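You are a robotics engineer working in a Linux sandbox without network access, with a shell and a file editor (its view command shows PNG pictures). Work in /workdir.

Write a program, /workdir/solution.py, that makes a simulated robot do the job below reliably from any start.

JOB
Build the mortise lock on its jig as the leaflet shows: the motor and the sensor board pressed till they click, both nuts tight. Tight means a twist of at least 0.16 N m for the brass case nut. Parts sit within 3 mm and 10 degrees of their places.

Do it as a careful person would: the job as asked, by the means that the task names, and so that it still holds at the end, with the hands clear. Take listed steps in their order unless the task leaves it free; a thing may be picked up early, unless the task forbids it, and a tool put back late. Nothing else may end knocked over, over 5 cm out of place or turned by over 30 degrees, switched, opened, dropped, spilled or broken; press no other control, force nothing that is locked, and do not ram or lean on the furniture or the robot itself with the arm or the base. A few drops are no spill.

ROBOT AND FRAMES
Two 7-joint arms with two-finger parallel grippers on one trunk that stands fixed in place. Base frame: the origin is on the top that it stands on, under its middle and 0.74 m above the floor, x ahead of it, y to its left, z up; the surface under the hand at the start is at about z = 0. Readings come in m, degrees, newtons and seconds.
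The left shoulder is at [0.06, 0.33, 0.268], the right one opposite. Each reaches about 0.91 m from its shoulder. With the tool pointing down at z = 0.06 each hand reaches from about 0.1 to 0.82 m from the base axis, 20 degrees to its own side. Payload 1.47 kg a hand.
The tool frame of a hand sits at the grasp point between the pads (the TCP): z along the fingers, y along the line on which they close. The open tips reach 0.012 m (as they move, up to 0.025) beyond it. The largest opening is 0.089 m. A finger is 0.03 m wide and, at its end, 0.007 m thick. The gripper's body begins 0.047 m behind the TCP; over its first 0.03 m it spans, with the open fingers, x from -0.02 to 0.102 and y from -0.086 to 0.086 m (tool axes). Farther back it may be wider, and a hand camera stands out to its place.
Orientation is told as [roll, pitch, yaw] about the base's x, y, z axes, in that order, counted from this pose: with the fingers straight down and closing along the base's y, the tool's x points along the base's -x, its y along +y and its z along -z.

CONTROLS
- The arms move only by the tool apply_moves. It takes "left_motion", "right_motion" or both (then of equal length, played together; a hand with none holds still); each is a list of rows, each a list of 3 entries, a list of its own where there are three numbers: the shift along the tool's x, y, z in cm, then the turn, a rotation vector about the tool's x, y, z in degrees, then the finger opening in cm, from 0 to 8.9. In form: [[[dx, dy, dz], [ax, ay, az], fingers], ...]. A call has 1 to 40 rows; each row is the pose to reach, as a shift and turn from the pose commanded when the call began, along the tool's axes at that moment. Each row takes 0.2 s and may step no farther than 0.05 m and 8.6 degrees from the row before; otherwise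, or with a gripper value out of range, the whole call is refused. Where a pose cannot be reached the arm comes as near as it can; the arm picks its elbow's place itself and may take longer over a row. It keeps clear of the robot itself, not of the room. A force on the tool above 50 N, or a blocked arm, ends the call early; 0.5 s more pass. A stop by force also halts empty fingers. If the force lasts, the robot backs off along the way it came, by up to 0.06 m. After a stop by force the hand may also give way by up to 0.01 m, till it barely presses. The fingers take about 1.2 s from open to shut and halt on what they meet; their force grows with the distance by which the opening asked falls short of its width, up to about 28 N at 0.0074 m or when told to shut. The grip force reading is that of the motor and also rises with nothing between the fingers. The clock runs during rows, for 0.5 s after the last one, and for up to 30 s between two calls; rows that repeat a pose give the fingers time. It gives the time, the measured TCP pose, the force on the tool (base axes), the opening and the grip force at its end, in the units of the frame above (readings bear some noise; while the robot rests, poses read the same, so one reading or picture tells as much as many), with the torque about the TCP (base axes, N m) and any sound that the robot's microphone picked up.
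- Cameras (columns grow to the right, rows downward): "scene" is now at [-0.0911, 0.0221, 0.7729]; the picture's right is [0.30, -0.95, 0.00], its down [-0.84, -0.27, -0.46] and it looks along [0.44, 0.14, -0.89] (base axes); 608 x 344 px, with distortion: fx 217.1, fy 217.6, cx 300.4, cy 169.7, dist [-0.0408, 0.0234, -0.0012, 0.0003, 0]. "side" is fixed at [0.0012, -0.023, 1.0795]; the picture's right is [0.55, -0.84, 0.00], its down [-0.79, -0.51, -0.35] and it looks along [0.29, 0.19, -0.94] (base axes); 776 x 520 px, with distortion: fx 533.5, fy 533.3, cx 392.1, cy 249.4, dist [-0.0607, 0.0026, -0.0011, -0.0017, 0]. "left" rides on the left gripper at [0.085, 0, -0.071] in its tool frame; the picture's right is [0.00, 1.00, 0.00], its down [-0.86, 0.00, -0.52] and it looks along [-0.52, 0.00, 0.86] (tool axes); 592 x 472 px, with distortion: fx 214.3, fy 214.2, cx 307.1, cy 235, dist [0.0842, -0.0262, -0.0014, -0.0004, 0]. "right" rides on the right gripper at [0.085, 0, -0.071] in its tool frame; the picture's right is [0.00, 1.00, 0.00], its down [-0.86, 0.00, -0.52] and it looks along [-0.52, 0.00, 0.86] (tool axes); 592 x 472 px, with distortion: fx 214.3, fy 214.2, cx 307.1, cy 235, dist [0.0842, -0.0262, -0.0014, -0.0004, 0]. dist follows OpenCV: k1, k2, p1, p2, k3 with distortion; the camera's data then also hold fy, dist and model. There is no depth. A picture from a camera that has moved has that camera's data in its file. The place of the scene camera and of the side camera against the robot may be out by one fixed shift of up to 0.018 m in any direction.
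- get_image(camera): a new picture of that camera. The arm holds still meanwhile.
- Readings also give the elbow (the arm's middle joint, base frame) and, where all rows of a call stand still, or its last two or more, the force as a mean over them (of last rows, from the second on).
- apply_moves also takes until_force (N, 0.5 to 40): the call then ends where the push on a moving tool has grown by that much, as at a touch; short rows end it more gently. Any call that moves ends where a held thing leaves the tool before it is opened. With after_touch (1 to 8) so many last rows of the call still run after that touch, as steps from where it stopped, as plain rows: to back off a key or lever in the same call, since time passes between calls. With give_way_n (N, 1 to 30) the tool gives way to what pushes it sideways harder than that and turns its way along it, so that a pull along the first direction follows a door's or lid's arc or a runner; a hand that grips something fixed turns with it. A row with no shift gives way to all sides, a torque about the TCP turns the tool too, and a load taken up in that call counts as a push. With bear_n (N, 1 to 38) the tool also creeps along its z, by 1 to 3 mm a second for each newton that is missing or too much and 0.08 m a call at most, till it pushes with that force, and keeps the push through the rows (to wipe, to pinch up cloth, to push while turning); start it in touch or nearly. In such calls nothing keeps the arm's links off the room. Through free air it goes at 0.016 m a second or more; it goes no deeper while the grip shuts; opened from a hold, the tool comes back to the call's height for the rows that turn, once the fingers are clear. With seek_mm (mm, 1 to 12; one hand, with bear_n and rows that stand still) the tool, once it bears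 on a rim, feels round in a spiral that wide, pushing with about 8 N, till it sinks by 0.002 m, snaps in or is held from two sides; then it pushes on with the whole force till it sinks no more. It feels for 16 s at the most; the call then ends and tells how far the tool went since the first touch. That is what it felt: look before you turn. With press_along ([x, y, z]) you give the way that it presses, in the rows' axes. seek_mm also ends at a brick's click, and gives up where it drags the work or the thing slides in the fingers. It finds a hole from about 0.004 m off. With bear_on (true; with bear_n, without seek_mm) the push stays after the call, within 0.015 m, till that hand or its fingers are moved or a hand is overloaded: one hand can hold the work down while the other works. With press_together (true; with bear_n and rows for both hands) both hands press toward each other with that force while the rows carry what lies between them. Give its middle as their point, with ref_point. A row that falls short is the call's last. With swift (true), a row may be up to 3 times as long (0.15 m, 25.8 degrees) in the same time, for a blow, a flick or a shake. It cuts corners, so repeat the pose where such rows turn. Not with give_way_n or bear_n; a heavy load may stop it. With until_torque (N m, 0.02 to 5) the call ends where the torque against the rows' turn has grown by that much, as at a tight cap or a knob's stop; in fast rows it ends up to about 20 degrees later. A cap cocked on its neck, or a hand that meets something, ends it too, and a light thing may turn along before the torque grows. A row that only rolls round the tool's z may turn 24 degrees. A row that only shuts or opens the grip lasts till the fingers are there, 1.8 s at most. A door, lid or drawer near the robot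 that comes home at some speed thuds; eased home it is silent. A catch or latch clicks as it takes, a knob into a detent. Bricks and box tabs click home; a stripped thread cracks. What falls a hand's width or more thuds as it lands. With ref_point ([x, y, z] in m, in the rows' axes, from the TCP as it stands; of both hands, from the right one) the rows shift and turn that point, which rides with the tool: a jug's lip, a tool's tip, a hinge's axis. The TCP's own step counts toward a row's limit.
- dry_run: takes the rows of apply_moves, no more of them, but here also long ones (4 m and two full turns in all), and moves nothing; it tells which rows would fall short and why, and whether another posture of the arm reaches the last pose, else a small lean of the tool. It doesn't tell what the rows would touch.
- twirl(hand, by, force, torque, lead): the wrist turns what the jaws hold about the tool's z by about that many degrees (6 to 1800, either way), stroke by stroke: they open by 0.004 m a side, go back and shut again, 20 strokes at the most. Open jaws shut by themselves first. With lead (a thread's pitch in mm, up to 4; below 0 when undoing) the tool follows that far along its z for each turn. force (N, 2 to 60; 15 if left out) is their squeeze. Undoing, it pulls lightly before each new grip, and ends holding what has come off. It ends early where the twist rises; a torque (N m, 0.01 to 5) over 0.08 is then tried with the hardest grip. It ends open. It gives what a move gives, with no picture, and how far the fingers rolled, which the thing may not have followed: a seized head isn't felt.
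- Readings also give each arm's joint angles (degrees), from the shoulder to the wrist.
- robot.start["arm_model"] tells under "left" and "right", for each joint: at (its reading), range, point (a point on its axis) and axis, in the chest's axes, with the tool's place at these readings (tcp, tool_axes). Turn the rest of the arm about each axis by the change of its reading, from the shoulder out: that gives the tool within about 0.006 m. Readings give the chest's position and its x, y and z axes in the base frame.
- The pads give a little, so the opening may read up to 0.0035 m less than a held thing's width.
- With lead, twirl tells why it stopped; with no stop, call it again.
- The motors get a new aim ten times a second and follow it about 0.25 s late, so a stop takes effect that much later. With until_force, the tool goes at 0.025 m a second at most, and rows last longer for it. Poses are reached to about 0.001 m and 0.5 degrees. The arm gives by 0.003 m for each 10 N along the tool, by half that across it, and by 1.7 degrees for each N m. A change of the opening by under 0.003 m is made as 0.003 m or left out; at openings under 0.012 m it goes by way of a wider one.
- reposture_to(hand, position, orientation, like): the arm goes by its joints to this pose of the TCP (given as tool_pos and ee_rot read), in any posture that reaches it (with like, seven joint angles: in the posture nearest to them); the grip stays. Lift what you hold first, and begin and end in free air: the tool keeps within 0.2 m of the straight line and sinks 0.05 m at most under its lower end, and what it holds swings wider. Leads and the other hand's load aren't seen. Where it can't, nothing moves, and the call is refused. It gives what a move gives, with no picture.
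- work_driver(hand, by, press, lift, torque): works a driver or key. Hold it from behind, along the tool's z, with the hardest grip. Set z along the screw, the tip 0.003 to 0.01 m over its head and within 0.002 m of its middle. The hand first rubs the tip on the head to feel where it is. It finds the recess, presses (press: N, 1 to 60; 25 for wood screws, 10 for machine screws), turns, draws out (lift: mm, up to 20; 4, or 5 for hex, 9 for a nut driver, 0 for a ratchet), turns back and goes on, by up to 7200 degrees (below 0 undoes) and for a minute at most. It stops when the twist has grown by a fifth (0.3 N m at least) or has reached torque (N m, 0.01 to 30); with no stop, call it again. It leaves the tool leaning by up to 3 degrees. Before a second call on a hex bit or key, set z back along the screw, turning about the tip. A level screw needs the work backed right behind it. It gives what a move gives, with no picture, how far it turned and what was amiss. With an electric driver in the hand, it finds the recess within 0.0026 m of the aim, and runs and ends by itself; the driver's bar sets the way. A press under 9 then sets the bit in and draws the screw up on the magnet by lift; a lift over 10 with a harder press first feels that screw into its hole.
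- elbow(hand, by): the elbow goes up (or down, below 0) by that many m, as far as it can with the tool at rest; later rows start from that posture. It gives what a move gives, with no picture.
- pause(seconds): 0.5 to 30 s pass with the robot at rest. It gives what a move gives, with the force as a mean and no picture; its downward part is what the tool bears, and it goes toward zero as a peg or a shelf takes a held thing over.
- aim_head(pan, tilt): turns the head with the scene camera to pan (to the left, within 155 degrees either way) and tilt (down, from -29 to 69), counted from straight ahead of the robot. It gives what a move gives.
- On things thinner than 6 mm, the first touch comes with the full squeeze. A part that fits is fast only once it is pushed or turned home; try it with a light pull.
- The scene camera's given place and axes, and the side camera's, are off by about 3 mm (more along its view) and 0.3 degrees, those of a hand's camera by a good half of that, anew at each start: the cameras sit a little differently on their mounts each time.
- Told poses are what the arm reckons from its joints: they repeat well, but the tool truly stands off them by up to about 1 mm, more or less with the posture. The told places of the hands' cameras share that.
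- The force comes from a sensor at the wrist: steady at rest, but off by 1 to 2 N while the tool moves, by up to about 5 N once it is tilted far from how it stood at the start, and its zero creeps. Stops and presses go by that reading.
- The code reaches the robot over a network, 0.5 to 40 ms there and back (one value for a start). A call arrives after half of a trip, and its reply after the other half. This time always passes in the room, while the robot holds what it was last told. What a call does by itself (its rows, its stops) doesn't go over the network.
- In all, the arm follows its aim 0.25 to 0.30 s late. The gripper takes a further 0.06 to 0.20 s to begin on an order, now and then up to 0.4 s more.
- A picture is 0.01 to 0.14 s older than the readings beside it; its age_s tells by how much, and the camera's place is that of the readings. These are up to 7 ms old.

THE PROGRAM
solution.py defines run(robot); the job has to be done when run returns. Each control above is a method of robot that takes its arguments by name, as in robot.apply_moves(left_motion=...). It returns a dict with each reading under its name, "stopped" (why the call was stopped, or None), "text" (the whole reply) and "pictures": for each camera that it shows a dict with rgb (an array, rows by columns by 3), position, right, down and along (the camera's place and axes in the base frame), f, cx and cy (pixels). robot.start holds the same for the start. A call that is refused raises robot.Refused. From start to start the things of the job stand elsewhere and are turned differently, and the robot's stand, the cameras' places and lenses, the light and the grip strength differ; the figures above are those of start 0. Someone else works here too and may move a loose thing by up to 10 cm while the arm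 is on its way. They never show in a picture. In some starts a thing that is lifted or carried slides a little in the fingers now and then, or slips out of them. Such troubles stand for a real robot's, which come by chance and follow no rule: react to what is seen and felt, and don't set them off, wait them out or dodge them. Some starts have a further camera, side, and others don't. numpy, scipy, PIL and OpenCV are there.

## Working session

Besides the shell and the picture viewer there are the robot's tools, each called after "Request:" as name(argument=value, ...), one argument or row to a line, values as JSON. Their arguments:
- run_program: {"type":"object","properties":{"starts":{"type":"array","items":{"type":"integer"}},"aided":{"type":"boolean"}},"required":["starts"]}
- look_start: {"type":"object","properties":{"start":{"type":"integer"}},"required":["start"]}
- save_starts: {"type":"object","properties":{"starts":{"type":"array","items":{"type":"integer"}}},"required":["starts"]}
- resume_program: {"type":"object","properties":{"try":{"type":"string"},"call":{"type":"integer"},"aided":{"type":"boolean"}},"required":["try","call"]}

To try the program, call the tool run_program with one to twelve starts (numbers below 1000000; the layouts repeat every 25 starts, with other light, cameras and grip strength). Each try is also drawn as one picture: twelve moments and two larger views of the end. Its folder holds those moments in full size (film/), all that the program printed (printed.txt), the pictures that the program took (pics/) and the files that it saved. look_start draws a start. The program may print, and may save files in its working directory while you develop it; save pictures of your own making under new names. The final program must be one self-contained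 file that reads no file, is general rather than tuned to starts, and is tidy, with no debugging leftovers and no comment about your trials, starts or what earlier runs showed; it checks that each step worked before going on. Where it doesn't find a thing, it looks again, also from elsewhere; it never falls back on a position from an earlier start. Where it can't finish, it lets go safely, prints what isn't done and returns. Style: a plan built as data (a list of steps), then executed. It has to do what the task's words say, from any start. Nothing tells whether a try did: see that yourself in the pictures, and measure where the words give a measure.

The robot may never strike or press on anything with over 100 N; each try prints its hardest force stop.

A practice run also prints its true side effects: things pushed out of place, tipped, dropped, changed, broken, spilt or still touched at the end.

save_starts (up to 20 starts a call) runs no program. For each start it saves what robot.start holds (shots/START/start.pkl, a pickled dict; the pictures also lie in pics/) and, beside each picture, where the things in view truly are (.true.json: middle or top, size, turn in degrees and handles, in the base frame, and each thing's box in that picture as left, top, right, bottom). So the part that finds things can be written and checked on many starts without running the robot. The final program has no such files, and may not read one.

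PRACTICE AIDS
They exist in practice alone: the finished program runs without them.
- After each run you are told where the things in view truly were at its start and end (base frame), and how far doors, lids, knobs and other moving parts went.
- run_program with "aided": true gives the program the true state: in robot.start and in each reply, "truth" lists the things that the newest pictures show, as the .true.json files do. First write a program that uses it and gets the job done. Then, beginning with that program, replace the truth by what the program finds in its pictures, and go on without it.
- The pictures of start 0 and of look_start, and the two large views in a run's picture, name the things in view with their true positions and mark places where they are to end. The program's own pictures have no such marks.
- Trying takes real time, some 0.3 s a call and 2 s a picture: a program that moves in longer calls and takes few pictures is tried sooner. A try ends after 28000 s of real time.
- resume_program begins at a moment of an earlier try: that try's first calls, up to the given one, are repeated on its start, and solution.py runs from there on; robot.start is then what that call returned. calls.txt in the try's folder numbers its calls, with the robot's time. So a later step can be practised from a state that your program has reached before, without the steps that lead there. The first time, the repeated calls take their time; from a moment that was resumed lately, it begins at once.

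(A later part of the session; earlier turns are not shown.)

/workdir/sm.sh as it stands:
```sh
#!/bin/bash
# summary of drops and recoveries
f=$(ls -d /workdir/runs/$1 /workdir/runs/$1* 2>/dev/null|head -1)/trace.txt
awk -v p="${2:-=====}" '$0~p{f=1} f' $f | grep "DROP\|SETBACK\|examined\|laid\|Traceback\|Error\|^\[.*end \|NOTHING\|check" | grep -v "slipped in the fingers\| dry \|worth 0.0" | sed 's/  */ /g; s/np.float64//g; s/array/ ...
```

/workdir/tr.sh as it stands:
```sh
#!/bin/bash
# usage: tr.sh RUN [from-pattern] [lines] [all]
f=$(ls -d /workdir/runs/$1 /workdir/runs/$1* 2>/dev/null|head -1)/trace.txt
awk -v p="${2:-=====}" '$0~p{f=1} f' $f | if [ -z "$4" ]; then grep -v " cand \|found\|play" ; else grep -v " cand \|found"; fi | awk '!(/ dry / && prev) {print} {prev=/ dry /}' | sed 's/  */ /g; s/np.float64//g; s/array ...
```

```bash
cd /workdir; W=200 ./tr.sh 029_start9 ===== 45; echo ......; ./sm.sh 029_start5 ===== 120 | cut -c1-170
```

```text
[90 99s] ===== 0 spring 0 cpu 16
[94 135s] way left cost 1.81 open 18.0 [ 433.84 579.26 80.77 -176.07 0. ] [ 433.84 579.26 110.77 -176.07 0. ]
[102 142s] see bar m 0.71 c 0.68 [433.28 579.09 8. 0. 90.44] d [-0. -0.03 -0. 0. -0. 0.56] err [ 0.28 -0.91 -0. -179.56 0. ]
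[105 148s] gripped 8.1 of 8 [-0.1 0.1 0. ] 27.9
[106 148s] held m 0.34 n 78 [ 0.06 0.02 0. -0. -0. 0.03] err [ 0.41 -0.38 -0. -179.53 1. ]
[109 150s] way left cost 4.25 open 0.0 [600.86 437.37 71.63 90.09 22.17] [600.86 437.37 101.63 90.09 22.17]
[124 183s] ===== 0 spring 1 cpu 69
[137 199s] examined spring [612.86 431.83 5.5 ] worth 0.40 m 0.79 s 1.47 c 0.55 sh 0.49 su 1.00 [ 555.5 422.44 -0.19 3.56 -168.5 ] err [ 0.17 -0.65 -0.7 0.5 138. ] TRUE [(([555., 423., 6.]), 138)] nex
[138 199s] way left cost 15.19 open 22.4 [554.15 442.65 30.19 85.73 4.68] [554.15 442.65 60.19 85.73 4.68]
[147 240s] see spring m 0.82 c 0.71 [ 555.63 422.53 0. 0. -168.68] d [ 0. 0. 0. -0. 0. -0.01] err [ 0.63 -0.47 -0.5 0.32 138. ]
[150 248s] gripped 10.7 of 12.384923261563674 [ 0.1 -0.1 1.6] 27.5
[151 248s] held m 0.07 n 112 [ 0.01 0.02 0. 0. -0. 1.15] err [ 1.85 0.47 -0.51 13.17 133. ]
[157 255s] vacant 386 taken 0.00
[159 259s] laid early -0.1 [341.98 390.69 -0.15 0.17 179.98] hand [345.3 411.4 31.3 75.6 4.8]
[162 262s] ===== 0 spring 2 cpu 143
[163 262s] way left cost 3.70 open 20.8 [341.63 386.29 27.08 90. 0. ] [280.95 239.09 42.08 179.99 0. ]
[171 266s] see spring m 0.78 c 0.86 [342.58 390.25 0. 0. 166.53] d [-0. 0. 0. -0. 0. -0.02] err [ 0.58 0.25 -0.5 -0.47 113. ]
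[171 266s] ===== 0 spring 3 cpu 143
[172 266s] way left cost 3.70 open 20.8 [341.65 386.36 27.08 76.53 0. ] [280.95 239.09 42.08 179.99 0. ]
[179 269s] see spring m 0.78 c 0.88 [342.8 390.33 0. 0. 166.34] d [ 0. 0.02 0. -0. 0. 0.01] err [ 0.8 0.33 -0.5 -0.66 113. ]
[182 274s] gripped 11.1 of 10.8 [-0.1 0. 0.2] 28.0
[183 274s] held m 0.76 n 28 [-0.03 -0.02 -0. -0. 0. 0.48] err [ -0.08 0.29 -0.51 -0.08 113. ]
[193 283s] jig m 0.73 [304.18 169.24 15.09 -0.16 -0. -90.02]
[193 283s] held m 0.65 n 57 [-0.01 0. -0.01 -0. 0.05 -0.01] err [ -0.52 -0.17 -0.4 -0.27 113. ]
[193 283s] slid? 0.65 -> 0.83 px 0.7 [-0.01 0.04 -0.51 -0. 3.29 -0.07]
[194 288s] lowered False [-0.29 0.09 3.5 0.15 0. -0.26] [ 0.2 -0.1 0.4]
[204 296s] check spring m 0.82 [-0.97 0.12 -0.04 0.16 0.06 0.18] err [ 0.01 -0.79 -0.54 -179.84 90. ]
[204 296s] ===== 1 latch bolt 0 cpu 144
[205 296s] way left cost 3.07 open 34.0 [230.49 618.63 30.92 -2.03 0. ] [335.4 239.23 45.92 179.98 0. ]
[214 305s] see latch bolt m 0.65 c 0.88 [244.71 618.06 0. 0. 88.33] d [-0. 0. 0. 0. 0. -0.] err [ 0.71 -0.94 -0.7 0.33 0. ]
[217 310s] gripped 24.1 of 24 [-0.2 0.1 0.5] 28.0
[218 310s] held m 0.65 n 331 [-0.42 -0.1 -0. 0. -0. 0.42] err [ 1.13 -0.77 -0.7 -1.12 0. ]
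[228 321s] jig m 0.68 [304.27 169.25 15.01 -0.14 0.08 -89.97]
[228 321s] held m 0.53 n 662 [ 0.2 0.13 0.19 0. 0.14 -0.89] err [-1.69 0.3 -0.2 -0.23 0. ]
[228 321s] slid? 0.53 -> 0.71 px 1.4 [ 0.06 0.25 0.91 -0. -0.44 -1.25]
[229 327s] lowered True [-0.32 -1.02 3.45 -0.16 -0.1 0.14] [-0.7 0.3 -1. ]
[230 329s] lowered True [-0.22 -0.92 0.05 -0.16 -0.1 0.14] [-1.4 0.1 -0.2]
[240 336s] check latch bolt m 0.83 [ 0.36 0.33 0.76 0.1 0.26 -0.08] err [-0.25 -1.14 0.06 -0.05 0. ]
[240 336s] ===== 2 dead bolt 0 cpu 145
[241 336s] way left cost 2.76 open 43.8 [234.62 524.66 30.43 -92.78 0. ] [ 335.82 165.26 45.43 -179.97 0. ]
[249 341s] see dead bolt m 0.72 c 0.96 [232.77 496.18 -0. 0. -2.73] d [ 0. 0. -0. -0. 0. -0.] err [-0.23 -1.82 -0.35 0.27 0. ]
[252 347s] gripped 34.0 of 33.8 [0.3 0.5 0.2] 28.2
[253 347s] held m 0.65 n 426 [ 0.08 -0.02 -0. 0. -0. 0.11] err [-0.19 -1.74 -0.35 0.09 0. ]
[262 354s] jig m 0.67 [303.95 169.55 15.24 -0.03 -0.09 -90.01]
[262 354s] held m 0.64 n 870 [ 0.06 0.12 0.06 -0. 0.11 -0.49] err [-1.46 -0.63 -0.01 0.58 0. ]
......
114 132s laid early 0.6 197.39 130.75 0.44 3.6 149.97 hand 194.7 132.4 28.7 151.1 3.6
152 171s check spring m 0.78  0.7 -0.2 0.51 -0.15 0.27 -0.19 err -0.73 -0.51 0.01 -0.26 0. 
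174 194s laid early 0.9  295.9 411.67 0.79 0.15 -119.96 hand 326.8 393.8 29.7 149.99 14.9 
211 229s check latch bolt m 0.72  0.04 0.2 1.03 1.16 0.19 -0.56 err -0.25 -0.85 0.33 0.43 0. 
245 266s check dead bolt m 0.81  0.7 0.86 0.77 0.01 -0.02 -0.22 err -0.61 -0.46 0.42 -0.26 0. 
279 298s check follower m 0.62 -0.03 0.33 0.89 0.35 0.42 -0.14 err  0.06 -0.63 0.39 -1.21 0. 
311 329s examined brass tumbler 436.08 354.46 48.35 worth 0.72 m 0.69 436.31 352.45 16.32 1.25 -86.86 TRUE 437. 355. 18. 0 next 0.63 0.63
347 372s check brass tumbler m 0.71 0.01 0.05 0.52 2.05 0.12 0.28 err -0.49 -0.75 0.42 0.27 0. 
382 402s check blue tumbler m 0.68  0.57 0.21 0.7 1.24 -1.09 0.52 err -0.32 -1.17 0.56 -0.53 0. 
417 436s examined copper tumbler 396. 303.78 69.05 worth 0.64 m 0.71 418.75 365.95 14.02 23.13 -78.57 TRUE 419. 370. 15. 21 next 0.5 0.5
434 478s laid early 0.8 338.7 369.87 0.78 0.22 -89.84 hand 338.6 365. 24.1 -89.5 0.22
449 493s examined copper tumbler 338.3 372.38 1.9  worth 0.85 m 0.72 338.38 370.35 0.06 0.55 -89.63 TRUE 339. 373. 2. 0 next 0.73 0.73
484 528s check copper tumbler m 0.72  0.44 0.26 1.03 2.34 -0.96 1.35 err -0.19 -1.09 0.89 0.32 0. 
551 602s examined motor 425.74 248.27 37.61 worth 0.58 m 0.62 424.43 247.03 0.44 1.68 0.2  TRUE 425. 248. 8. 0 next 0.51 0.51
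626 698s check black gear m 0.50  1. 0.06 1.09 -0.77 -0.28 -0.  err  -0.25 -1.7 1.09 -75.05 0. 
658 728s examined white gear 238.88 -82.87 37.7  worth 0.76 m 0.70  238.4 -83.2 0.07 0.8 -127.42 TRUE 239. -83. 8. 0 next 0.12 0.12
692 766s check white gear m 0.66  0.66 -0.34 -0.11 -0.33 0.21 0.  err  -0.74 -0.36 -0.11 -56.99 0. 
734 815s check sleeve m 0.76 -0.01 -0.9 -0.32 -2.62 0.07 0.  err  -1.63 -0.93 -0.33 -175.02 0. 
768 850s check sleeve m 0.67  0.15 -0.19 0.62 -0.03 0.51 0.  err  -0.72 -0.55 0.62 -99.12 0. 
805 893s check cover m 0.74  0.77 -0.39 -0.36 -0.15 0.06 -0.04 err  0.81 -0.51 0.09 -0.04 0. 
846 1083s check nut m 0.70 -0.27 0.35 -0.43 0.64 0.01 -0.  err  0.03 -0.54 0.37 57.01 0. 
884 1265s check nut m 0.71 -0.27 0.68 -0.64 0.16 0.31 0.  err -0.01 -0.31 0.16 57.9 0. 
906 1285s examined bar 443.25 583.02 40.  worth 0.10 m 0.62 443.21 583.46 6.59 0.34 -85.78 TRUE 444. 585. 40. 0 next 0.1 0.09
980 1364s examined bar 136.11 776.67 4.  worth 0.13 m 0.38 122.25 788.27 4.4 87.95 90.01 TRUE 444. 585. 40. 0 next 0.13 0.12
991 1382s examined bar 108.11 776.67 4.  worth 0.11 m 0.33  146.65 807.15 -0.01 0.34 -116.16 TRUE 444. 585. 40. 0 next 0.09 0.08
1002 1400s examined bar 204.11 776.67 4.  worth 0.18 m 0.36 180.94 788.2 2. 84.12 92.9  TRUE 444. 585. 40. 0 next 0.18 0.16
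1013 1419s examined bar 444.11 584.67 28.  worth 0.13 m 0.44  436.36 594.93 7.8 12.77 -176.84 TRUE 444. 585. 40. 0 next 0.09 0.09
1024 1436s examined bar 160.11 776.67 4.  worth 0.17 m 0.44 140.38 788.53 5.21 89.75 -90.09 TRUE 444. 585. 40. 0 next 0.17 0.17
1024 1436s note SETBACK the bar is not to be seen
1037 1457s examined bar 443.25 583.02 40.  worth 0.11 m 0.50 439.44 588.64 6.89 6. 2.56 TRUE 444. 585. 40. 0 next 0.07 0.06
1111 1536s examined bar 140.11 776.67 4.  worth 0.14 m 0.39 188.81 789.06 5.51 87.58 -90.  TRUE 444. 585. 40. 0 next 0.12 0.09
1122 1553s examined bar 116.11 776.67 4.  worth 0.11 m 0.35  151.7 807.06 1.63 0.57 -113.6  TRUE 444. 585. 40. 0 next 0.08 0.07
1133 1571s examined bar 204.11 776.67 4.  worth 0.20 m 0.33 285.35 789.08 4.05 82.72 -93.26 TRUE 444. 585. 40. 0 next 0.17 0.17
1144 1588s examined bar 164.11 776.67 4.  worth 0.17 m 0.31 229.71 788.65 2.74 89.94 -89.77 TRUE 444. 585. 40. 0 next 0.16 0.14
1155 1606s examined bar 256.11 776.67 4.  worth 0.30 m 0.43 207.98 789.46 5.57 89. 90.1  TRUE 444. 585. 40. 0 next 0.3 0.29
1162 1627s note SETBACK the bar is not rightly between the fingers
1177 1642s examined bar 239.98 789.53 6.13 worth 0.12 m 0.37 240.97 802.92 -0.78 6.79 45.31 TRUE 444. 585. 40. 0 next 0.1 0.1
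1251 1722s examined bar 136.11 776.67 4.  worth 0.17 m 0.30 120.89 787.44 4.84 88.6 90.61 TRUE 444. 585. 40. 0 next 0.15 0.14
1262 1739s examined bar 108.11 776.67 4.  worth 0.10 m 0.31 151.18 806.73 -0.14 0.53 -83.8  TRUE 444. 585. 40. 0 next 0.08 0.08
1273 1758s examined bar 204.11 776.67 4.  worth 0.20 m 0.35 205.69 789.64 5.59 81.5 -87.34 TRUE 444. 585. 40. 0 next 0.18 0.16
1284 1776s examined bar 444.11 584.67 28.  worth 0.15 m 0.53 448.71 575.16 7.46 9.28 4.1  TRUE 444. 585. 40. 0 next 0.1 0.1
1295 1792s examined bar 172.11 776.67 4.  worth 0.12 m 0.40 213.8 779.29 5.05 80.56 89.19 TRUE 444. 585. 40. 0 next 0.11 0.09
1303 1818s note SETBACK the bar is not rightly between the fingers
1318 1833s examined bar 237.29 791.38 10.32 worth 0.12 m 0.36  234.88 807.58 -0.48 1.87 -136.25 TRUE 444. 585. 40. 0 next 0.09 0.09
1392 1914s examined bar 108.11 776.67 4.  worth 0.10 m 0.33  75.49 821.77 1.26 2.11 127.9  TRUE 444. 585. 40. 0 next 0.1 0.09
1403 1932s examined bar 136.11 776.67 4.  worth 0.12 m 0.35  172.62 803.25 0.06 5.4 -125.78 TRUE 444. 585. 40. 0 next 0.1 0.1
1414 1952s examined bar 204.11 776.67 4.  worth 0.23 m 0.39 181.72 788.15 2.39 88.97 90.46 TRUE 444. 585. 40. 0 next 0.19 0.18
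1425 1972s examined bar 444.11 584.67 28.  worth 0.14 m 0.46  451.45 571.32 8.67 13.68 -176.27 TRUE 444. 585. 40. 0 next 0.12 0.12
1436 1990s examined bar 168.11 776.67 4.  worth 0.14 m 0.40 167.72 788.17 4.47 80.61 90.06 TRUE 444. 585. 40. 0 next 0.14 0.14
1443 2008s note SETBACK the bar is not rightly between the fingers
1458 2023s examined bar 213.71 788.43 2.97 worth 0.23 m 0.35 189.48 793.47 3.31 89.49 90.52 TRUE 444. 585. 40. 0 next 0.21 0.21
1465 2040s note SETBACK the bar is not rightly between the fingers
1480 2056s examined bar 221.48 793.74 3.6  worth 0.13 m 0.36 230.63 807.4 0.09 3.32 45.56 TRUE 444. 585. 40. 0 next 0.11 0.11
1554 2136s examined bar 136.11 776.67 4.  worth 0.12 m 0.37 106.35 788.5 4.25 88.68 89.98 TRUE 444. 585. 40. 0 next 0.1 0.1
1565 2155s examined bar 108.11 776.67 4.  worth 0.10 m 0.34 146.79 807.18 0.88 0.21 -23.71 TRUE 444. 585. 40. 0 next 0.08 0.08
1576 2175s examined bar 204.11 776.67 4.  worth 0.24 m 0.41 283.29 790.02 6.79 89.63 -90.1  TRUE 444. 585. 40. 0 next 0.22 0.22
1587 2194s examined bar 160.11 776.67 4.  worth 0.13 m 0.40 204.79 789.19 6.79 89.66 -90.07 TRUE 444. 585. 40. 0 next 0.13 0.13
1598 2215s examined bar 444.11 584.67 28.  worth 0.12 m 0.53 439.54 588.7 6.82 6.04 3.67 TRUE 444. 585. 40. 0 next 0.1 0.09
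1606 2239s note SETBACK the bar is not rightly between the fingers
1621 2254s examined bar 251.29 790.11 7.  worth 0.12 m 0.35  236.57 809.63 0.1 0.59 -176.3  TRUE 444. 585. 40. 0 next 0.1 0.09
1706 2357s examined bar 140.11 776.67 4.  worth 0.10 m 0.33 124.98 789.4 5.7 83.9 89.72 TRUE 444. 585. 40. 0 next 0.1 0.09
1717 2376s examined bar 200.11 776.67 4.  worth 0.19 m 0.31 216.62 789.53 3.59 84.5 -87.86 TRUE 444. 585. 40. 0 next 0.17 0.17
1728 2394s examined bar 164.11 776.67 4.  worth 0.14 m 0.42 143.46 789.33 6.11 86.37 -90.41 TRUE 444. 585. 40. 0 next 0.13 0.13
1739 2414s examined bar 256.11 776.67 4.  worth 0.33 m 0.45 250.47 790.12 6.08 89.72 89.82 TRUE 444. 585. 40. 0 next 0.31 0.3
1746 2435s note SETBACK the bar is not rightly between the fingers
1761 2450s examined bar 282.47 789.99 6.24 worth 0.15 m 0.40 260.25 805.86 0.93 2.81 89.15 TRUE 444. 585. 40. 0 next 0.09 0.09
1835 2532s examined bar 140.11 776.67 4.  worth 0.14 m 0.38 180.74 788.66 4.84 88.12 -90.02 TRUE 444. 585. 40. 0 next 0.14 0.12
1857 2569s examined bar 444.11 584.67 28.  worth 0.14 m 0.43 433.17 599.81 9.89 18.45 4.6  TRUE 444. 585. 40. 0 next 0.14 0.14
1868 2586s examined bar 256.11 776.67 4.  worth 0.34 m 0.45 270.39 789.76 5.36 88.97 89.6  TRUE 444. 585. 40. 0 next 0.32 0.32
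1876 2609s note SETBACK the bar is not rightly between the fingers
1891 2624s examined bar 238.4 789.9 5.93 worth 0.12 m 0.35 233.45 808.42 0.29 1.63 44.39 TRUE 444. 585. 40. 0 next 0.11 0.11
1965 2704s examined bar 140.11 776.67 4.  worth 0.13 m 0.39 124.55 788.62 4.33 89.45 89.95 TRUE 444. 585. 40. 0 next 0.13 0.13
1976 2724s examined bar 204.11 776.67 4.  worth 0.21 m 0.34 283.68 789.32 4.26 80.6 85.99 TRUE 444. 585. 40. 0 next 0.18 0.17
1987 2742s examined bar 108.11 776.67 4.  worth 0.10 m 0.32 149.72 807.65 0.2 2.9 153.71 TRUE 444. 585. 40. 0 next 0.08 0.08
1998 2761s examined bar 256.11 776.67 4.  worth 0.36 m 0.45 220.5 789.56 5.22 89.5 -89.75 TRUE 444. 585. 40. 0 next 0.36 0.36
2005 2780s note SETBACK the bar is not rightly between the fingers
2020 2796s examined bar 252.5 789.66 5.5  worth 0.11 m 0.34  240.23 808.51 -0.07 4.12 -135.73 TRUE 444. 585. 40. 0 next 0.11 0.1
2094 2877s examined bar 108.11 776.67 4.  worth 0.11 m 0.33  149.2 807.2 -0.02 0.68 -117.06 TRUE 444. 585. 40. 0 next 0.1 0.1
2105 2894s examined bar 140.11 776.67 4.  worth 0.14 m 0.39 122.64 788.28 4.58 89.1 -90.05 TRUE 444. 585. 40. 0 next 0.1 0.09
2116 2911s examined bar 204.11 772.67 4.  worth 0.30 m 0.38 224.51 787.76 4.5 89.97 -89.53 TRUE 444. 585. 40. 0 next 0.26 0.26
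2127 2930s examined bar 444.11 584.67 28.  worth 0.13 m 0.49  437.45 592.34 7.22 9.81 -176.34 TRUE 444. 585. 40. 0 next 0.09 0.09
2138 2946s examined bar 256.11 776.67 4.  worth 0.31 m 0.42 277.72 789.87 5.34 86.04 -91.66 TRUE 444. 585. 40. 0 next 0.3 0.3
2146 2971s note SETBACK the bar is not rightly between the fingers
2161 2986s examined bar 245.81 790.44 7.55 worth 0.11 m 0.25 262.03 792.9 2.78 88.97 89.37 TRUE 444. 585. 40. 0 next 0.1 0.1
2235 3066s examined bar 112.11 776.67 4.  worth 0.11 m 0.33  148.7 807.24 0.34 1.74 -115.02 TRUE 444. 585. 40. 0 next 0.08 0.07
2246 3083s examined bar 140.11 776.67 4.  worth 0.14 m 0.39 187.6 788.63 5.27 88. -89.98 TRUE 444. 585. 40. 0 next 0.14 0.13
2257 3101s examined bar 204.11 776.67 4.  worth 0.23 m 0.40 286.52 790.24 6.76 89.49 -90.01 TRUE 444. 585. 40. 0 next 0.21 0.2
2268 3119s examined bar 164.11 776.67 4.  worth 0.15 m 0.43 137.46 789.05 5.91 86.93 89.52 TRUE 444. 585. 40. 0 next 0.14 0.14
2286 3156s note SETBACK the bar is not rightly between the fingers
2301 3172s examined bar 254.52 790.27 7.04 worth 0.12 m 0.34  247.38 805.46 0.28 6.15 -159.42 TRUE 444. 585. 40. 0 next 0.12 0.11
2375 3252s examined bar 136.11 776.67 4.  worth 0.15 m 0.28 122.36 787.6 5.32 89.64 -89.85 TRUE 444. 585. 40. 0 next 0.12 0.12
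2397 3288s examined bar 444.11 584.67 28.  worth 0.12 m 0.52 440.19 588.52 6.56 5.64 3.  TRUE 444. 585. 40. 0 next 0.07 0.07
2408 3302s examined bar 200.11 776.67 4.  worth 0.18 m 0.29 280.49 793.44 3.79 84.83 92.31 TRUE 444. 585. 40. 0 next 0.12 0.11
2419 3320s examined bar 156.11 776.67 4.  worth 0.20 m 0.33 138.67 786.97 4.54 88.36 90.8  TRUE 444. 585. 40. 0 next 0.11 0.1
2426 3339s note SETBACK the bar is not rightly between the fingers
2441 3354s examined bar 170.66 787.34 5.46 worth 0.15 m 0.34 117. 788.32 1.57 89.09 90.21 TRUE 444. 585. 40. 0 next 0.13 0.11
2515 3435s examined bar 108.11 776.67 4.  worth 0.11 m 0.27 171.41 783.59 5.71 88.74 -90.52 TRUE 444. 585. 40. 0 next 0.1 0.09
2526 3452s examined bar 136.11 776.67 4.  worth 0.13 m 0.38 115.85 788.48 4.67 88.57 -89.95 TRUE 444. 585. 40. 0 next 0.13 0.12
2537 3470s examined bar 204.11 776.67 4.  worth 0.20 m 0.37 176.87 790.75 6.23 88.02 -89.34 TRUE 444. 585. 40. 0 next 0.14 0.14
2548 3490s examined bar 444.11 584.67 28.  worth 0.14 m 0.52  448.82 574.7 7.78 9.81 -175.54 TRUE 444. 585. 40. 0 next 0.12 0.12
2559 3506s examined bar 176.11 776.67 4.  worth 0.12 m 0.39 175.85 788.03 4.09 73.1 90.03 TRUE 444. 585. 40. 0 next 0.09 0.09
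2567 3530s note SETBACK the bar is not rightly between the fingers
2582 3545s examined bar 208.85 791.02 7.33 worth 0.25 m 0.36 144.93 794.69 4.36 88.38 -89.12 TRUE 444. 585. 40. 0 next 0.2 0.14
2590 3568s note SETBACK the bar is not rightly between the fingers
2605 3582s examined bar 176.92 795.05 5.26 worth 0.25 m 0.35 199.98 792.24 4.08 89.67 -90.26 TRUE 444. 585. 40. 0 next 0.24 0.23
2612 3601s note SETBACK the bar is not rightly between the fingers
2618 3608s end cpu 800 mem 432
```

```bash
cd /workdir; cat src/d_find.py
```

```text
# ---------------------------------------------------------------- finding things by colour and outline

# Ranges of log(red / green), log(blue / green) and log brightness, all measured against the mat.
COLOURS = {
    'mat': (-0.2, 0.2, -0.08, 0.08, -1.2, 0.4),
    'black': (0.35, 0.7, 0.1, 0.4, -3.0, -0.65),
    'grey': (0.48, 0.62, 0.24, 0.38, -0.5, 0.4),
    'steel': (0.45, 0.65, 0.15, 0.36, -0.5, 1.2),
    'white': (0.53, 0.66, 0.17, 0.32, 0.42, 1.2),
    'print': (0.45, 1.1, -0.2, 0.36, -1.5, 1.2),
    'brass': (0.6, 0.92, -1.2, -0.1, -0.8, 1.2),
    'yellow': (0.58, 0.82, -1.0, -0.3, -0.3, 1.2),
    'bronze': (0.8, 1.05, -0.35, -0.08, -1.1, 0.3),
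    'orange': (0.95, 1.4, -0.65, -0.12, -0.4, 0.8),
    'card': (0.75, 1.25, -0.8, -0.15, -0.8, 0.9),
    'red': (1.15, 2.6, -0.12, 0.25, -0.9, 0.6),
    'blue': (-0.2, 0.25, 0.65, 1.2, -0.8, 0.6),
    'green': (-1.5, -0.4, -0.55, -0.15, -1.3, 0.1),
}


def colour_image(view, colour):
    """How well each pixel fits a colour, from 0 to 1."""
    if not view.colours:
        rgb = view.rgb + 4
        green = (rgb[..., 0] < 0.74 * rgb[..., 1]) & (rgb[..., 2] < 0.92 * rgb[..., 1]) & (view.free > 0)
        mat = np.median(rgb[green], 0) if green.any() else np.array([65.0, 114.0, 86.0])
        logs = np.log(rgb / mat)
        view.colours['measures'] = np.array([logs[..., 0] - logs[..., 1], logs[..., 2] - logs[..., 1],
                                             np.log((rgb / mat * [0.48, 1, 0.67]).max(2))], np.float16)
    if colour not in view.colours:
        measures, ranges = view.colours['measures'].astype(np.float32), np.reshape(COLOURS[colour], (3, 2))
        miss = sum(((m - np.clip(m, *r)) / soft) ** 2 for m, r, soft in zip(measures, ranges, (0.12, 0.1, 0.25)))
        view.colours[colour] = (255 * np.exp(-miss)).astype(np.uint8)
    return view.colours[colour] / np.float32(255)


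def same_hue(view, area):
    """How well each pixel's hue agrees with the commonest one in an area, from 0 to 1."""
    miss = 0.0
    for ratio in view.colours['measures'][:2]:
        ratio = cv2.GaussianBlur(ratio.astype(np.float32), (0, 0), 1)
        counts, bounds = np.histogram(ratio[area], np.arange(-1.5, 2, 0.005))
        miss += ((ratio - bounds[ndimage.gaussian_filter1d(1.0 * counts, 2).argmax()]) / 0.045) ** 4
    return np.exp(-miss)


def cover_up(view, mask, pieces, placement, grow=0):
    """Clears the pixels of a mask that some pieces cover."""
    for piece in pieces:
        points = apply(inv(view.pose) @ placement, piece.points)
        if (points[:, 2] < 10).any():
            a, b = points[points[:, 2] >= 10, None], points[None, points[:, 2] < 10]
            points = np.r_[a[:, 0], (a + (b - a) * (a[..., 2:] - 10) / (a[..., 2:] - b[..., 2:])).reshape(-1, 3)]
        if len(points):
            outline = cv2.convexHull(np.round(view.project(points)).astype(np.int32))
            cv2.fillConvexPoly(mask, outline, 0)
            if grow:
                cv2.polylines(mask, [outline], True, 0, 2 * grow)


class Chart:
    """What some pictures show on a level plane, cell by cell."""
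    CELL = 2.0

    def __init__(self, views, z):
        eyes = np.array([v.pose[:3, 3] for v in views])
        reach = np.maximum(1.5 * eyes[:, 2:], 200)
        self.z, self.corner = z, (eyes[:, :2] - reach).min(0)
        self.size = np.ceil(((eyes[:, :2] + reach).max(0) - self.corner) / self.CELL).astype(int) + 1
        self.weight, self.sheets, self.layers = np.zeros(self.size, np.float32), [], {}
        for view, eye, r in zip(views, eyes, reach):
            window = tuple(slice(a, b) for a, b in zip(self.cells(eye[:2] - r), self.cells(eye[:2] + r)))
            xy = self.corner + self.CELL * np.moveaxis(np.mgrid[window], 0, -1)
            points = np.dstack([xy, np.full(xy.shape[:2], z)])
            uv = view.pixels(points).astype(np.float32)
            distance = norm(points - eye, axis=2)
            weight = view.look_up(view.free, uv) * ((eye[2] - z) / distance) ** 4 * (250 / distance) ** 2
            self.weight[window] += weight
            self.sheets.append((view, window, uv, weight.astype(np.float32)))

    def cells(self, xy):
        return np.clip(np.round((xy - self.corner) / self.CELL).astype(int), 0, self.size - 1)

    def table(self):
        """The cells within the outline of the mat."""
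        mat = ndimage.binary_opening(self.layer('mat', True) > 0.6, iterations=3)
        inside = np.zeros(self.size, np.uint8)
        if mat.any():
            cv2.fillConvexPoly(inside, cv2.convexHull(np.argwhere(mat)[:, ::-1].astype(np.int32)), 1)
        return inside > 0

    def spots(self):
        """Points all over the mat, each with the radius of bare mat around it."""
        mat = ndimage.binary_closing(self.layer('mat', True) > 0.5, iterations=2)
        radius, table = self.CELL * ndimage.distance_transform_edt(mat)[::10, ::10], self.table[::10, ::10]
        return level(self.corner + 10 * self.CELL * np.argwhere(table), radius[table])

    def taken(self, things):
        """The cells that known things fill."""
        cells = np.zeros(self.size, np.uint8)
        for thing in things:
            for piece in thing.shape.solids:
                points = apply(thing.pose, piece.points)
                if points[:, 2].max() > self.z - 4:
                    outline = np.round((points[:, :2] - self.corner) / self.CELL).astype(np.int32)
                    cv2.fillConvexPoly(cells, cv2.convexHull(outline[:, ::-1].copy()), 1)
        return cells > 0

    def layer(self, colour, any_view=False):
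        """A colour's fit in each cell: the mean of the pictures, or the best of them."""
        if (colour, any_view) not in self.layers:
            layer = np.zeros(self.size, np.float32)
            for view, window, uv, weight in self.sheets:
                seen = view.look_up(colour_image(view, colour), uv)
                if any_view:
                    layer[window] = np.maximum(layer[window], seen * (weight > 0))
                else:
                    layer[window] += seen * weight / (self.weight[window] + 1e-9)
            self.layers[colour, any_view] = layer
        return self.layers[colour, any_view]


@functools.cache
def stencil(shape):
    """Sample points on a shape's top, by colour, and on a ring around it."""
    size = (shape.high - shape.low)[:2]
    step, band = max(1.0, np.sqrt(size.prod()) / 30), 1.5 + size.max() / 80
    axes = [np.arange(a - 3 * band, b + 3 * band, step) for a, b in zip(shape.low[:2], shape.high[:2])]
    grid = level(np.stack(np.meshgrid(*axes), -1).reshape(-1, 2), 0.0)
    outside, colours = np.full(len(grid), np.inf), np.full(len(grid), '', object)
    for piece in sorted((p for p in shape.pieces if p.colour or p.flat), key=lambda p: p.points[:, 2].max()):
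        if np.ptp(piece.points[:, :2], axis=0).min() > 0:
            sides = ConvexHull(piece.points[:, :2]).equations
            gap = (grid[:, :2] @ sides[:, :2].T + sides[:, 2]).max(1)
            outside = np.minimum(outside, gap)
            colours[gap < 0] = np.where(gap[gap < 0] < -0.6 * band, piece.colour, '')
            grid[gap < 0, 2] = piece.points[:, 2].max() - max(np.ptp(piece.points[:, 2]) - 20, 0) / 2
    groups = {c: grid[colours == c] for c in sorted(set(colours) - {'', 'green'})}
    shuffle = np.random.default_rng(0).permutation
    ring = grid[(outside > band) & (outside < 3 * band)]
    return {c: shuffle(g)[:120 // len(groups)] for c, g in groups.items()}, shuffle(ring)[:160]


def colour_match(views, shape, placement):
    """How well a shape's top shows its colours at this pose, from 0 to 1."""
    shares = []
    for colour, points in stencil(shape)[0].items():
        fit, count = 0.0, 0
        for view in views:
            uv = view.pixels(apply(placement, points))[None]
            seen = view.look_up(view.free, uv) > 0
            fit += view.look_up(colour_image(view, colour), uv)[seen].sum()
            count += seen.sum()
        shares.append((fit + 0.5) / (count + 2))
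    return float(np.exp(np.mean(np.log(shares))))


def tint(views, shape, placement):
    """How well the faces that look up show their colours, however the shape lies, from 0 to 1."""
    points, normals, colours = shape.facets
    up, shares = normals @ placement[2, :3] > 0.5, []
    for colour in set(colours[up]) - {'green'}:
        uvs = [view.pixels(apply(placement, points[up & (colours == colour)]))[None] for view in views]
        shares.append(np.mean([v.look_up(colour_image(v, colour), uv) for v, uv in zip(views, uvs)]) + 0.02)
    return float(np.exp(np.mean(np.log(shares)))) if shares else 0.3


def clearest(views, shape, placement, count):
    """The pictures that show a thing best."""
    points = apply(placement, shape.points)

    def worth(view):
        ray = points.mean(0) - view.pose[:3, 3]
        return view.look_up(view.free, view.pixels(points)[None]).mean() * ray[2] ** 2 / norm(ray) ** 4

    return sorted((v for v in views if worth(v) > 0), key=worth, reverse=True)[:count]


@dataclass(eq=False)
class Thing:
    """Something on the table, and how to search for it."""
    name: str
    period: float = 360.0       # the turn after which it looks the same; 0 if it is round
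    levels: tuple = (10,)       # heights over its foot at which it shows its colours
    foot: float = 0.0           # the height at which it rests
    ground: tuple = ('mat',)    # the colours around it; none for any but its own
    stand: str = ''             # what it stands on or in at first
    tall: bool = False          # furniture: it hides things, and faces the robot
    roll: float = 360.0         # the turn about its y axis after which it looks the same
    pose: np.ndarray = None
    last: np.ndarray = None     # its pose before it was lost

    def lose(self):
        if self.pose is not None:
            self.pose, self.last = None, self.pose

    @property
    def shape(self):
        return SHAPES[self.name]

    @property
    def large(self):
        return (self.shape.high - self.shape.low).max() > 150

    def twins(self):
        """The turns that leave it looking the same."""
        return np.array([pose(yaw=yaw) @ about(self.shape.middle, [0, 0, 0, 0, roll, 0])
                         for yaw in np.arange(0, 360, self.period or 7.5) for roll in np.arange(0, 360, self.roll)])

    def righted(self, placement):
        """The most upright of the poses that look the same."""
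        poses = placement @ self.twins
        return poses[(poses[:, 2, 2] - 0.1 * np.abs(poses[:, 2, 0])).argmax()]

    def rest_tilts(self):
        return np.array([tilt_of(self.righted(rest)) for rest in self.shape.rests])

    def lay(self, placement):
        """Takes a pose as its own; one that is about upright is taken as just that."""
        self.pose = self.righted(placement)
        if tilt_of(self.pose) < 7:
            x, y, z = apply(self.pose, self.shape.middle) - apply(pose(yaw=yaw_of(self.pose)), self.shape.middle)
            self.foot = z if z > 2.5 else 0.0
            self.pose = pose(x, y, self.foot, yaw_of(self.pose))

    def alike(self, one, other, distance, angle):
        """Tells whether two of its poses look the same, to within a distance and an angle."""
        turns = np.einsum('ij,nij->n', one[:3, :3], (other @ self.twins)[:, :3, :3])
        return (norm(apply(one, self.shape.middle) - apply(other, self.shape.middle)) < distance
                and turns.max() > 1 + 2 * np.cos(np.radians(angle)))

    @property
    def stands(self):
        return self.pose is not None and tilt_of(self.pose) < 0.01 and abs(self.pose[2, 3] - self.foot) < 3

    def near(self, low, high):
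        """Tells whether it may come within 50 mm of a box."""
        middle, half = apply(self.pose, self.shape.middle), np.abs(self.pose[:3, :3]) @ (self.shape.high - self.shape.middle)
        return np.maximum(low - middle - half, middle - half - high).max() < 50

    def clearance(self, points):
        return self.shape.clearance(apply(inv(self.pose), points), inv(self.pose)[:3, 2])


class Search:
    """Looks for things in one set of pictures."""

    def __init__(self, views):
        self.views, self.charts = views, {}

    def find(self, thing, others, hints=(), allowed=None):
        """The best fit of a thing that keeps clear of the others, at allowed points; hints are poses worth trying."""
        self.charts = {z: self.charts.get(z) or Chart(self.views, z) for z in np.add(thing.levels, thing.foot)}
        charts, shape, best = list(self.charts.values()), thing.shape, Fit()
        prior, reach = ([10, 10, 0, 0, 0, 4], 12) if thing.large else ([4, 4, 0, 0, 0, 8 if thing.period else 0], 6)
        candidates = self._candidates(charts, thing, charts[0].taken(others), allowed)
        top = max((score for score, _ in candidates), default=0.0)
        for score, guess in [(max(top, 0.5), upright(hint)) for hint in hints] + candidates:
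            guess[2, 3] = thing.foot
            views = clearest(self.views, shape, guess, 6 if thing.large else 3)
            if not views:
                continue
            fit = fit_pose(shape, views, guess, prior, reach)
            fit = fit_pose(shape, views, fit.pose, prior, reach / 2 + 1)
            middle = apply(fit.pose, [[*shape.middle[:2], shape.high[2] / 2]])
            colour = colour_match(views, shape, fit.pose) if not thing.tall else 1.0
            trace('candidate', thing.name, score, fit.match, colour, untwist(fit.pose))
            fit.worth = score * colour * fit.match ** 2
            if fit.worth > best.worth and min(other.clearance(middle)[0] for other in others) > 0:
                best = fit
        return best if best.worth > (0.01 if thing.large else 0.035) else Fit()

    @staticmethod
    def _candidates(charts, thing, taken, allowed):
        """The places and turns at which a thing's stencil best fits the charts."""
        (groups, ring), chart = stencil(thing.shape), charts[0]
        unknown = taken | (chart.weight == 0)
        inside = {c: np.min([np.where(k.weight > 0, k.layer(c), chart.layer(c)) * (1 - 0.8 * k.layer('mat', True))
                             for k in charts], 0) for c in groups}
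        key = min(groups, key=lambda c: inside[c].sum())
        around = np.max([chart.layer(g, True) for g in thing.ground], 0) if thing.ground else 1 - inside[key]
        anchor = groups[key][norm(groups[key] - groups[key].mean(0), axis=1).argmin(), :2]
        radius = norm(thing.shape.points[:, :2] - anchor, axis=1).max()
        stride, margin = int(1 + radius / 45), int((radius + 40) / chart.CELL)
        free = chart.table & ~taken
        likely = ndimage.maximum_filter((inside[key] > 0.25) & free, int(radius / 2) if thing.large else 1) & free
        seeds = np.argwhere(likely[::stride, ::stride]) * stride
        if allowed and len(seeds):
            seeds = seeds[allowed(chart.corner + chart.CELL * seeds)]
        if not len(seeds):
            return []

        def evidence(fit, doubt, blind):
            fit = np.pad(np.where(unknown, blind, fit), margin, constant_values=blind)
            return np.log(doubt + (1 - doubt) * fit).astype(np.float32).ravel()

        tests = [(points, evidence(inside[c], 0.08, 0.3) / len(groups)) for c, points in groups.items()]
        tests.append((ring, evidence(around, 0.15, 0.6)))
        pitch = np.array([chart.size[1] + 2 * margin, 1])
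        start, xy, period = (seeds + margin) @ pitch, chart.corner + chart.CELL * seeds, max(thing.period, 1)
        yaws = np.arange(-120, -59, 3) if thing.tall else np.arange(0, period, 15 if radius < 20 else 10 if radius < 60 else 5)
        scores, found = np.ones((len(yaws), len(seeds))), []
        for row, yaw in zip(scores, yaws):
            for points, layer in tests:
                steps = np.round((points[:, :2] - anchor) @ pose(yaw=yaw)[:2, :2].T / chart.CELL).astype(int)
                row *= np.exp(layer[start[:, None] + steps @ pitch].mean(1))
        while len(found) < 6 and scores.max() > max([0.1] + [0.55 * score for score, _ in found]):
            i, j = np.unravel_index(scores.argmax(), scores.shape)
            found.append((scores[i, j], pose(*xy[j], 0, yaws[i]) @ pose(*-anchor)))
            alike = np.abs(wrap(yaws - yaws[i], period)) < 40
            scores[np.ix_(alike, norm(xy - xy[j], axis=1) < max(10, radius / 2))] = 0
        return found


class Traces:
    """What some pictures show of a part that may lie anywhere and any way up."""

    def __init__(self, views, part, others):
        self.views, self.part, self.others, self.random = views, part, others, np.random.default_rng(0)
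        points, normals, colours = part.shape.facets
        chosen = self.random.permutation(np.flatnonzero(colours != 'green'))[:150]
        self.samples, self.normals = points[chosen], normals[chosen]
        self.odds = [self._odds(view, set(colours[chosen])) for view in views]

    def _odds(self, view, colours):
        """Log odds, pixel by pixel, that a picture shows the part and not what is known to be there."""
        clear = {}
        for thing in self.others:
            for piece in thing.shape.pieces:
                if piece.colour and not thing.tall:
                    cover_up(view, clear.setdefault(piece.colour, view.free.copy()), [piece], thing.pose, 1)
        usual = {colour: colour_image(view, colour) * (1 - mask) for colour, mask in clear.items()}
        if 'grey' in usual:
            usual['grey'] *= same_hue(view, usual['grey'] * view.free > 0.5)
        usual = np.max([colour_image(view, 'mat'), *usual.values()], 0)
        own = np.max([colour_image(view, colour) for colour in colours], 0)
        return cv2.blur(np.log((0.3 + 0.7 * own) / (0.15 + 0.85 * usual)) * view.free, (3, 3))

    def odds_at(self, points, normals=None):
        """The mean odds, over the pictures, of a table of points; with normals, each counts by the area it shows."""
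        total, weights = np.zeros(points.shape[:-1]), 0.5
        for view, odds in zip(self.views, self.odds):
            uv, rays = view.pixels(points), view.pose[:3, 3] - points
            distance = norm(rays, axis=-1)
            shown = 1 if normals is None else 4 * np.maximum((rays * normals).sum(-1), 0) / distance
            weight = view.look_up(view.free, uv) * (250 / distance) ** 2
            total, weights = total + weight * shown * view.look_up(odds, uv), weights + weight
        return total / weights

    def clearance(self, points):
        return np.min([thing.clearance(points) for thing in self.others if not thing.tall], 0)

    def places(self, spots, count):
        """The likeliest places around some spots on the table."""
        x, y = (np.arange(a - 30, b + 30, 4.0) for a, b in zip(spots.min(0), spots.max(0)))
        grid = np.stack(np.meshgrid(x, y, np.arange(4.0, 56, 6), indexing='ij'), -1)
        inside = KDTree(spots).query(grid[:, :, 0, :2])[0] < 30
        odds = self.odds_at(grid.reshape(len(x), -1, 3)).reshape(grid.shape[:3]) * inside[..., None]
        size = np.sort(self.part.shape.high - self.part.shape.low)[1]
        gaps = self.clearance(grid[odds > 0])
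        odds[odds > 0] *= (gaps > -3) & (np.minimum(gaps, grid[odds > 0, 2]) < 12 + size / 2)
        odds, places = ndimage.gaussian_filter(odds, (size / 16, size / 16, 0.5)), []
        while len(places) < count and odds.max() > 0.15:
            places.append(grid[np.unravel_index(odds.argmax(), odds.shape)])
            odds[norm(grid[:, :, 0, :2] - places[-1][:2], axis=2) < 12 + size] = 0
        return places

    def score(self, poses):
        """How well each of many poses covers the part's traces, and keeps above the table."""
        turns = poses[:, :3, :3].transpose(0, 2, 1)
        points = self.samples @ turns + poses[:, None, :3, 3]
        return self.odds_at(points, self.normals @ turns).mean(1) + 0.2 * np.minimum(points[..., 2].min(1) + 1, 0)

    def _stir(self, poses, sizes):
        """Poses shifted and turned at random."""
        moved, middles = poses.copy(), poses[:, :3, :3] @ self.part.shape.middle
        steps = self.random.normal(0, sizes, (len(poses), 6))
        spins = Rotation.from_rotvec(steps[:, 3:], degrees=True)
        moved[:, :3, :3] = spins.as_matrix() @ poses[:, :3, :3]
        moved[:, :3, 3] += middles - spins.apply(middles) + steps[:, :3]
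        return moved

    def _guesses(self, place, rests, freedom):
        """Unlike poses that cover the traces around a place, starting from rests on the table."""
        freedom = np.array(freedom)
        poses = self._stir(rests[self.random.integers(len(rests), size=200)], freedom * [0, 0, 0, 25, 25, 0])
        poses = self._stir(poses, [0, 0, 0, 0, 0, 1000])
        spots = self.samples[self.random.integers(len(self.samples), size=len(poses))]
        poses[:, :3, 3] += (place - np.einsum('nij,nj->ni', poses[:, :3, :3], spots) - poses[:, :3, 3]) * freedom[:3]
        scores = self.score(poses)
        for size in np.geomspace(6, 0.6, 45):
            moved = self._stir(poses, size * freedom * [1, 1, 1, 2.5, 2.5, 2.5])
            gains = self.score(moved) - scores
            poses[gains > 0], scores = moved[gains > 0], scores + np.maximum(gains, 0)
            best = np.argsort(-scores)[:int(len(poses) * 0.98)]
            poses, scores = poses[best], scores[best]
        guesses = []
        for T in poses:
            if len(guesses) < 6 and not any(self.part.alike(T, G, 6, 25) for G in guesses):
                guesses.append(T)
        return guesses

    def _support(self, placement):
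        """How likely the part is to stay in a pose: it must touch something, and alone it lies low and steady."""
        shape, points = self.part.shape, apply(placement, self.part.shape.facets[0])
        gaps, low = self.clearance(points), points[:, 2].min()
        steady = (shape.rests[:, 2, :3] @ placement[2, :3]).max() > np.cos(np.radians(10))
        alone = np.exp(-(low / 4) ** 2) * (1 if steady else 0.5)
        propped = 0.9 * np.exp(-(max(gaps.min(), 0) / 4) ** 2 - (min(low, 0) / 4) ** 2)
        lowest = (shape.rests[:, 2] @ [*shape.centre, 1]).min() / (apply(placement, shape.centre)[2] - low)
        return max(alone, propped) * (gaps > -2.5).mean() ** 3 * lowest ** 0.15

    def _settle(self, guess, freedom=(1,) * 6):
        """The fit of the part's edges near a guess, with its worth."""
        shape, fit = self.part.shape, Fit(pose=guess)
        for reach in (6, 4):
            fit = fit_pose(shape, self.views, fit.pose, np.maximum(freedom, 0.2) * reach / [2, 2, 2, 0.6, 0.6, 0.6], reach)
        scale = np.mean([v.focal[0] / norm(apply(fit.pose, shape.middle) - v.pose[:3, 3]) for v in self.views])
        shown = fit.length / (scale * len(self.views) * 2 * (shape.high - shape.low).sum())
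        score, colour = self.score(fit.pose[None])[0], tint(self.views, shape, fit.pose)
        fit.worth = (max(fit.match - 0.15, 0) * self._support(fit.pose)
                     * np.sqrt(shown * np.sqrt(colour) * np.clip(0.5 + 0.4 * score, 0, None)))
        trace('guess', self.part, fit, score, colour, shown, self._support(fit.pose))
        return fit

    def locate(self, spots, hints=()):
        """The best fit of the part around some spots; hints are poses worth trying. Large parts stay right way up."""
        shape = self.part.shape
        rests, fits = shape.rests, [self._settle(hint) for hint in hints]
        for place in self.places(spots, 3):
            for some, freedom in ((rests[:1], (1, 1, 0, 0, 0, 1)), (rests[1:], (1, 1, 0, 0, 0, 1)),
                                  (rests[:1], (1, 1, 1, 0, 0, 1)), (rests[:1], (1,) * 6), (rests, (1,) * 6)):
                fits += [self._settle(guess, freedom) for guess in self._guesses(place, some, freedom)]
        for fit in sorted(fits, key=lambda fit: -fit.worth)[:3]:
            flips = [fit.pose @ about(np.r_[shape.middle[:2], shape.centre[2]], turn) for turn in 180 * np.eye(6)[3:]]
            fits += map(self._settle, [*flips, *self._stir(np.array([fit.pose] * 5), [1.5, 1.5, 1.5, 9, 9, 9])])
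        fits = [fit for fit in fits if not self.part.large or tilt_of(fit.pose) < 60]
        return max(fits, key=lambda fit: fit.worth, default=Fit())
```

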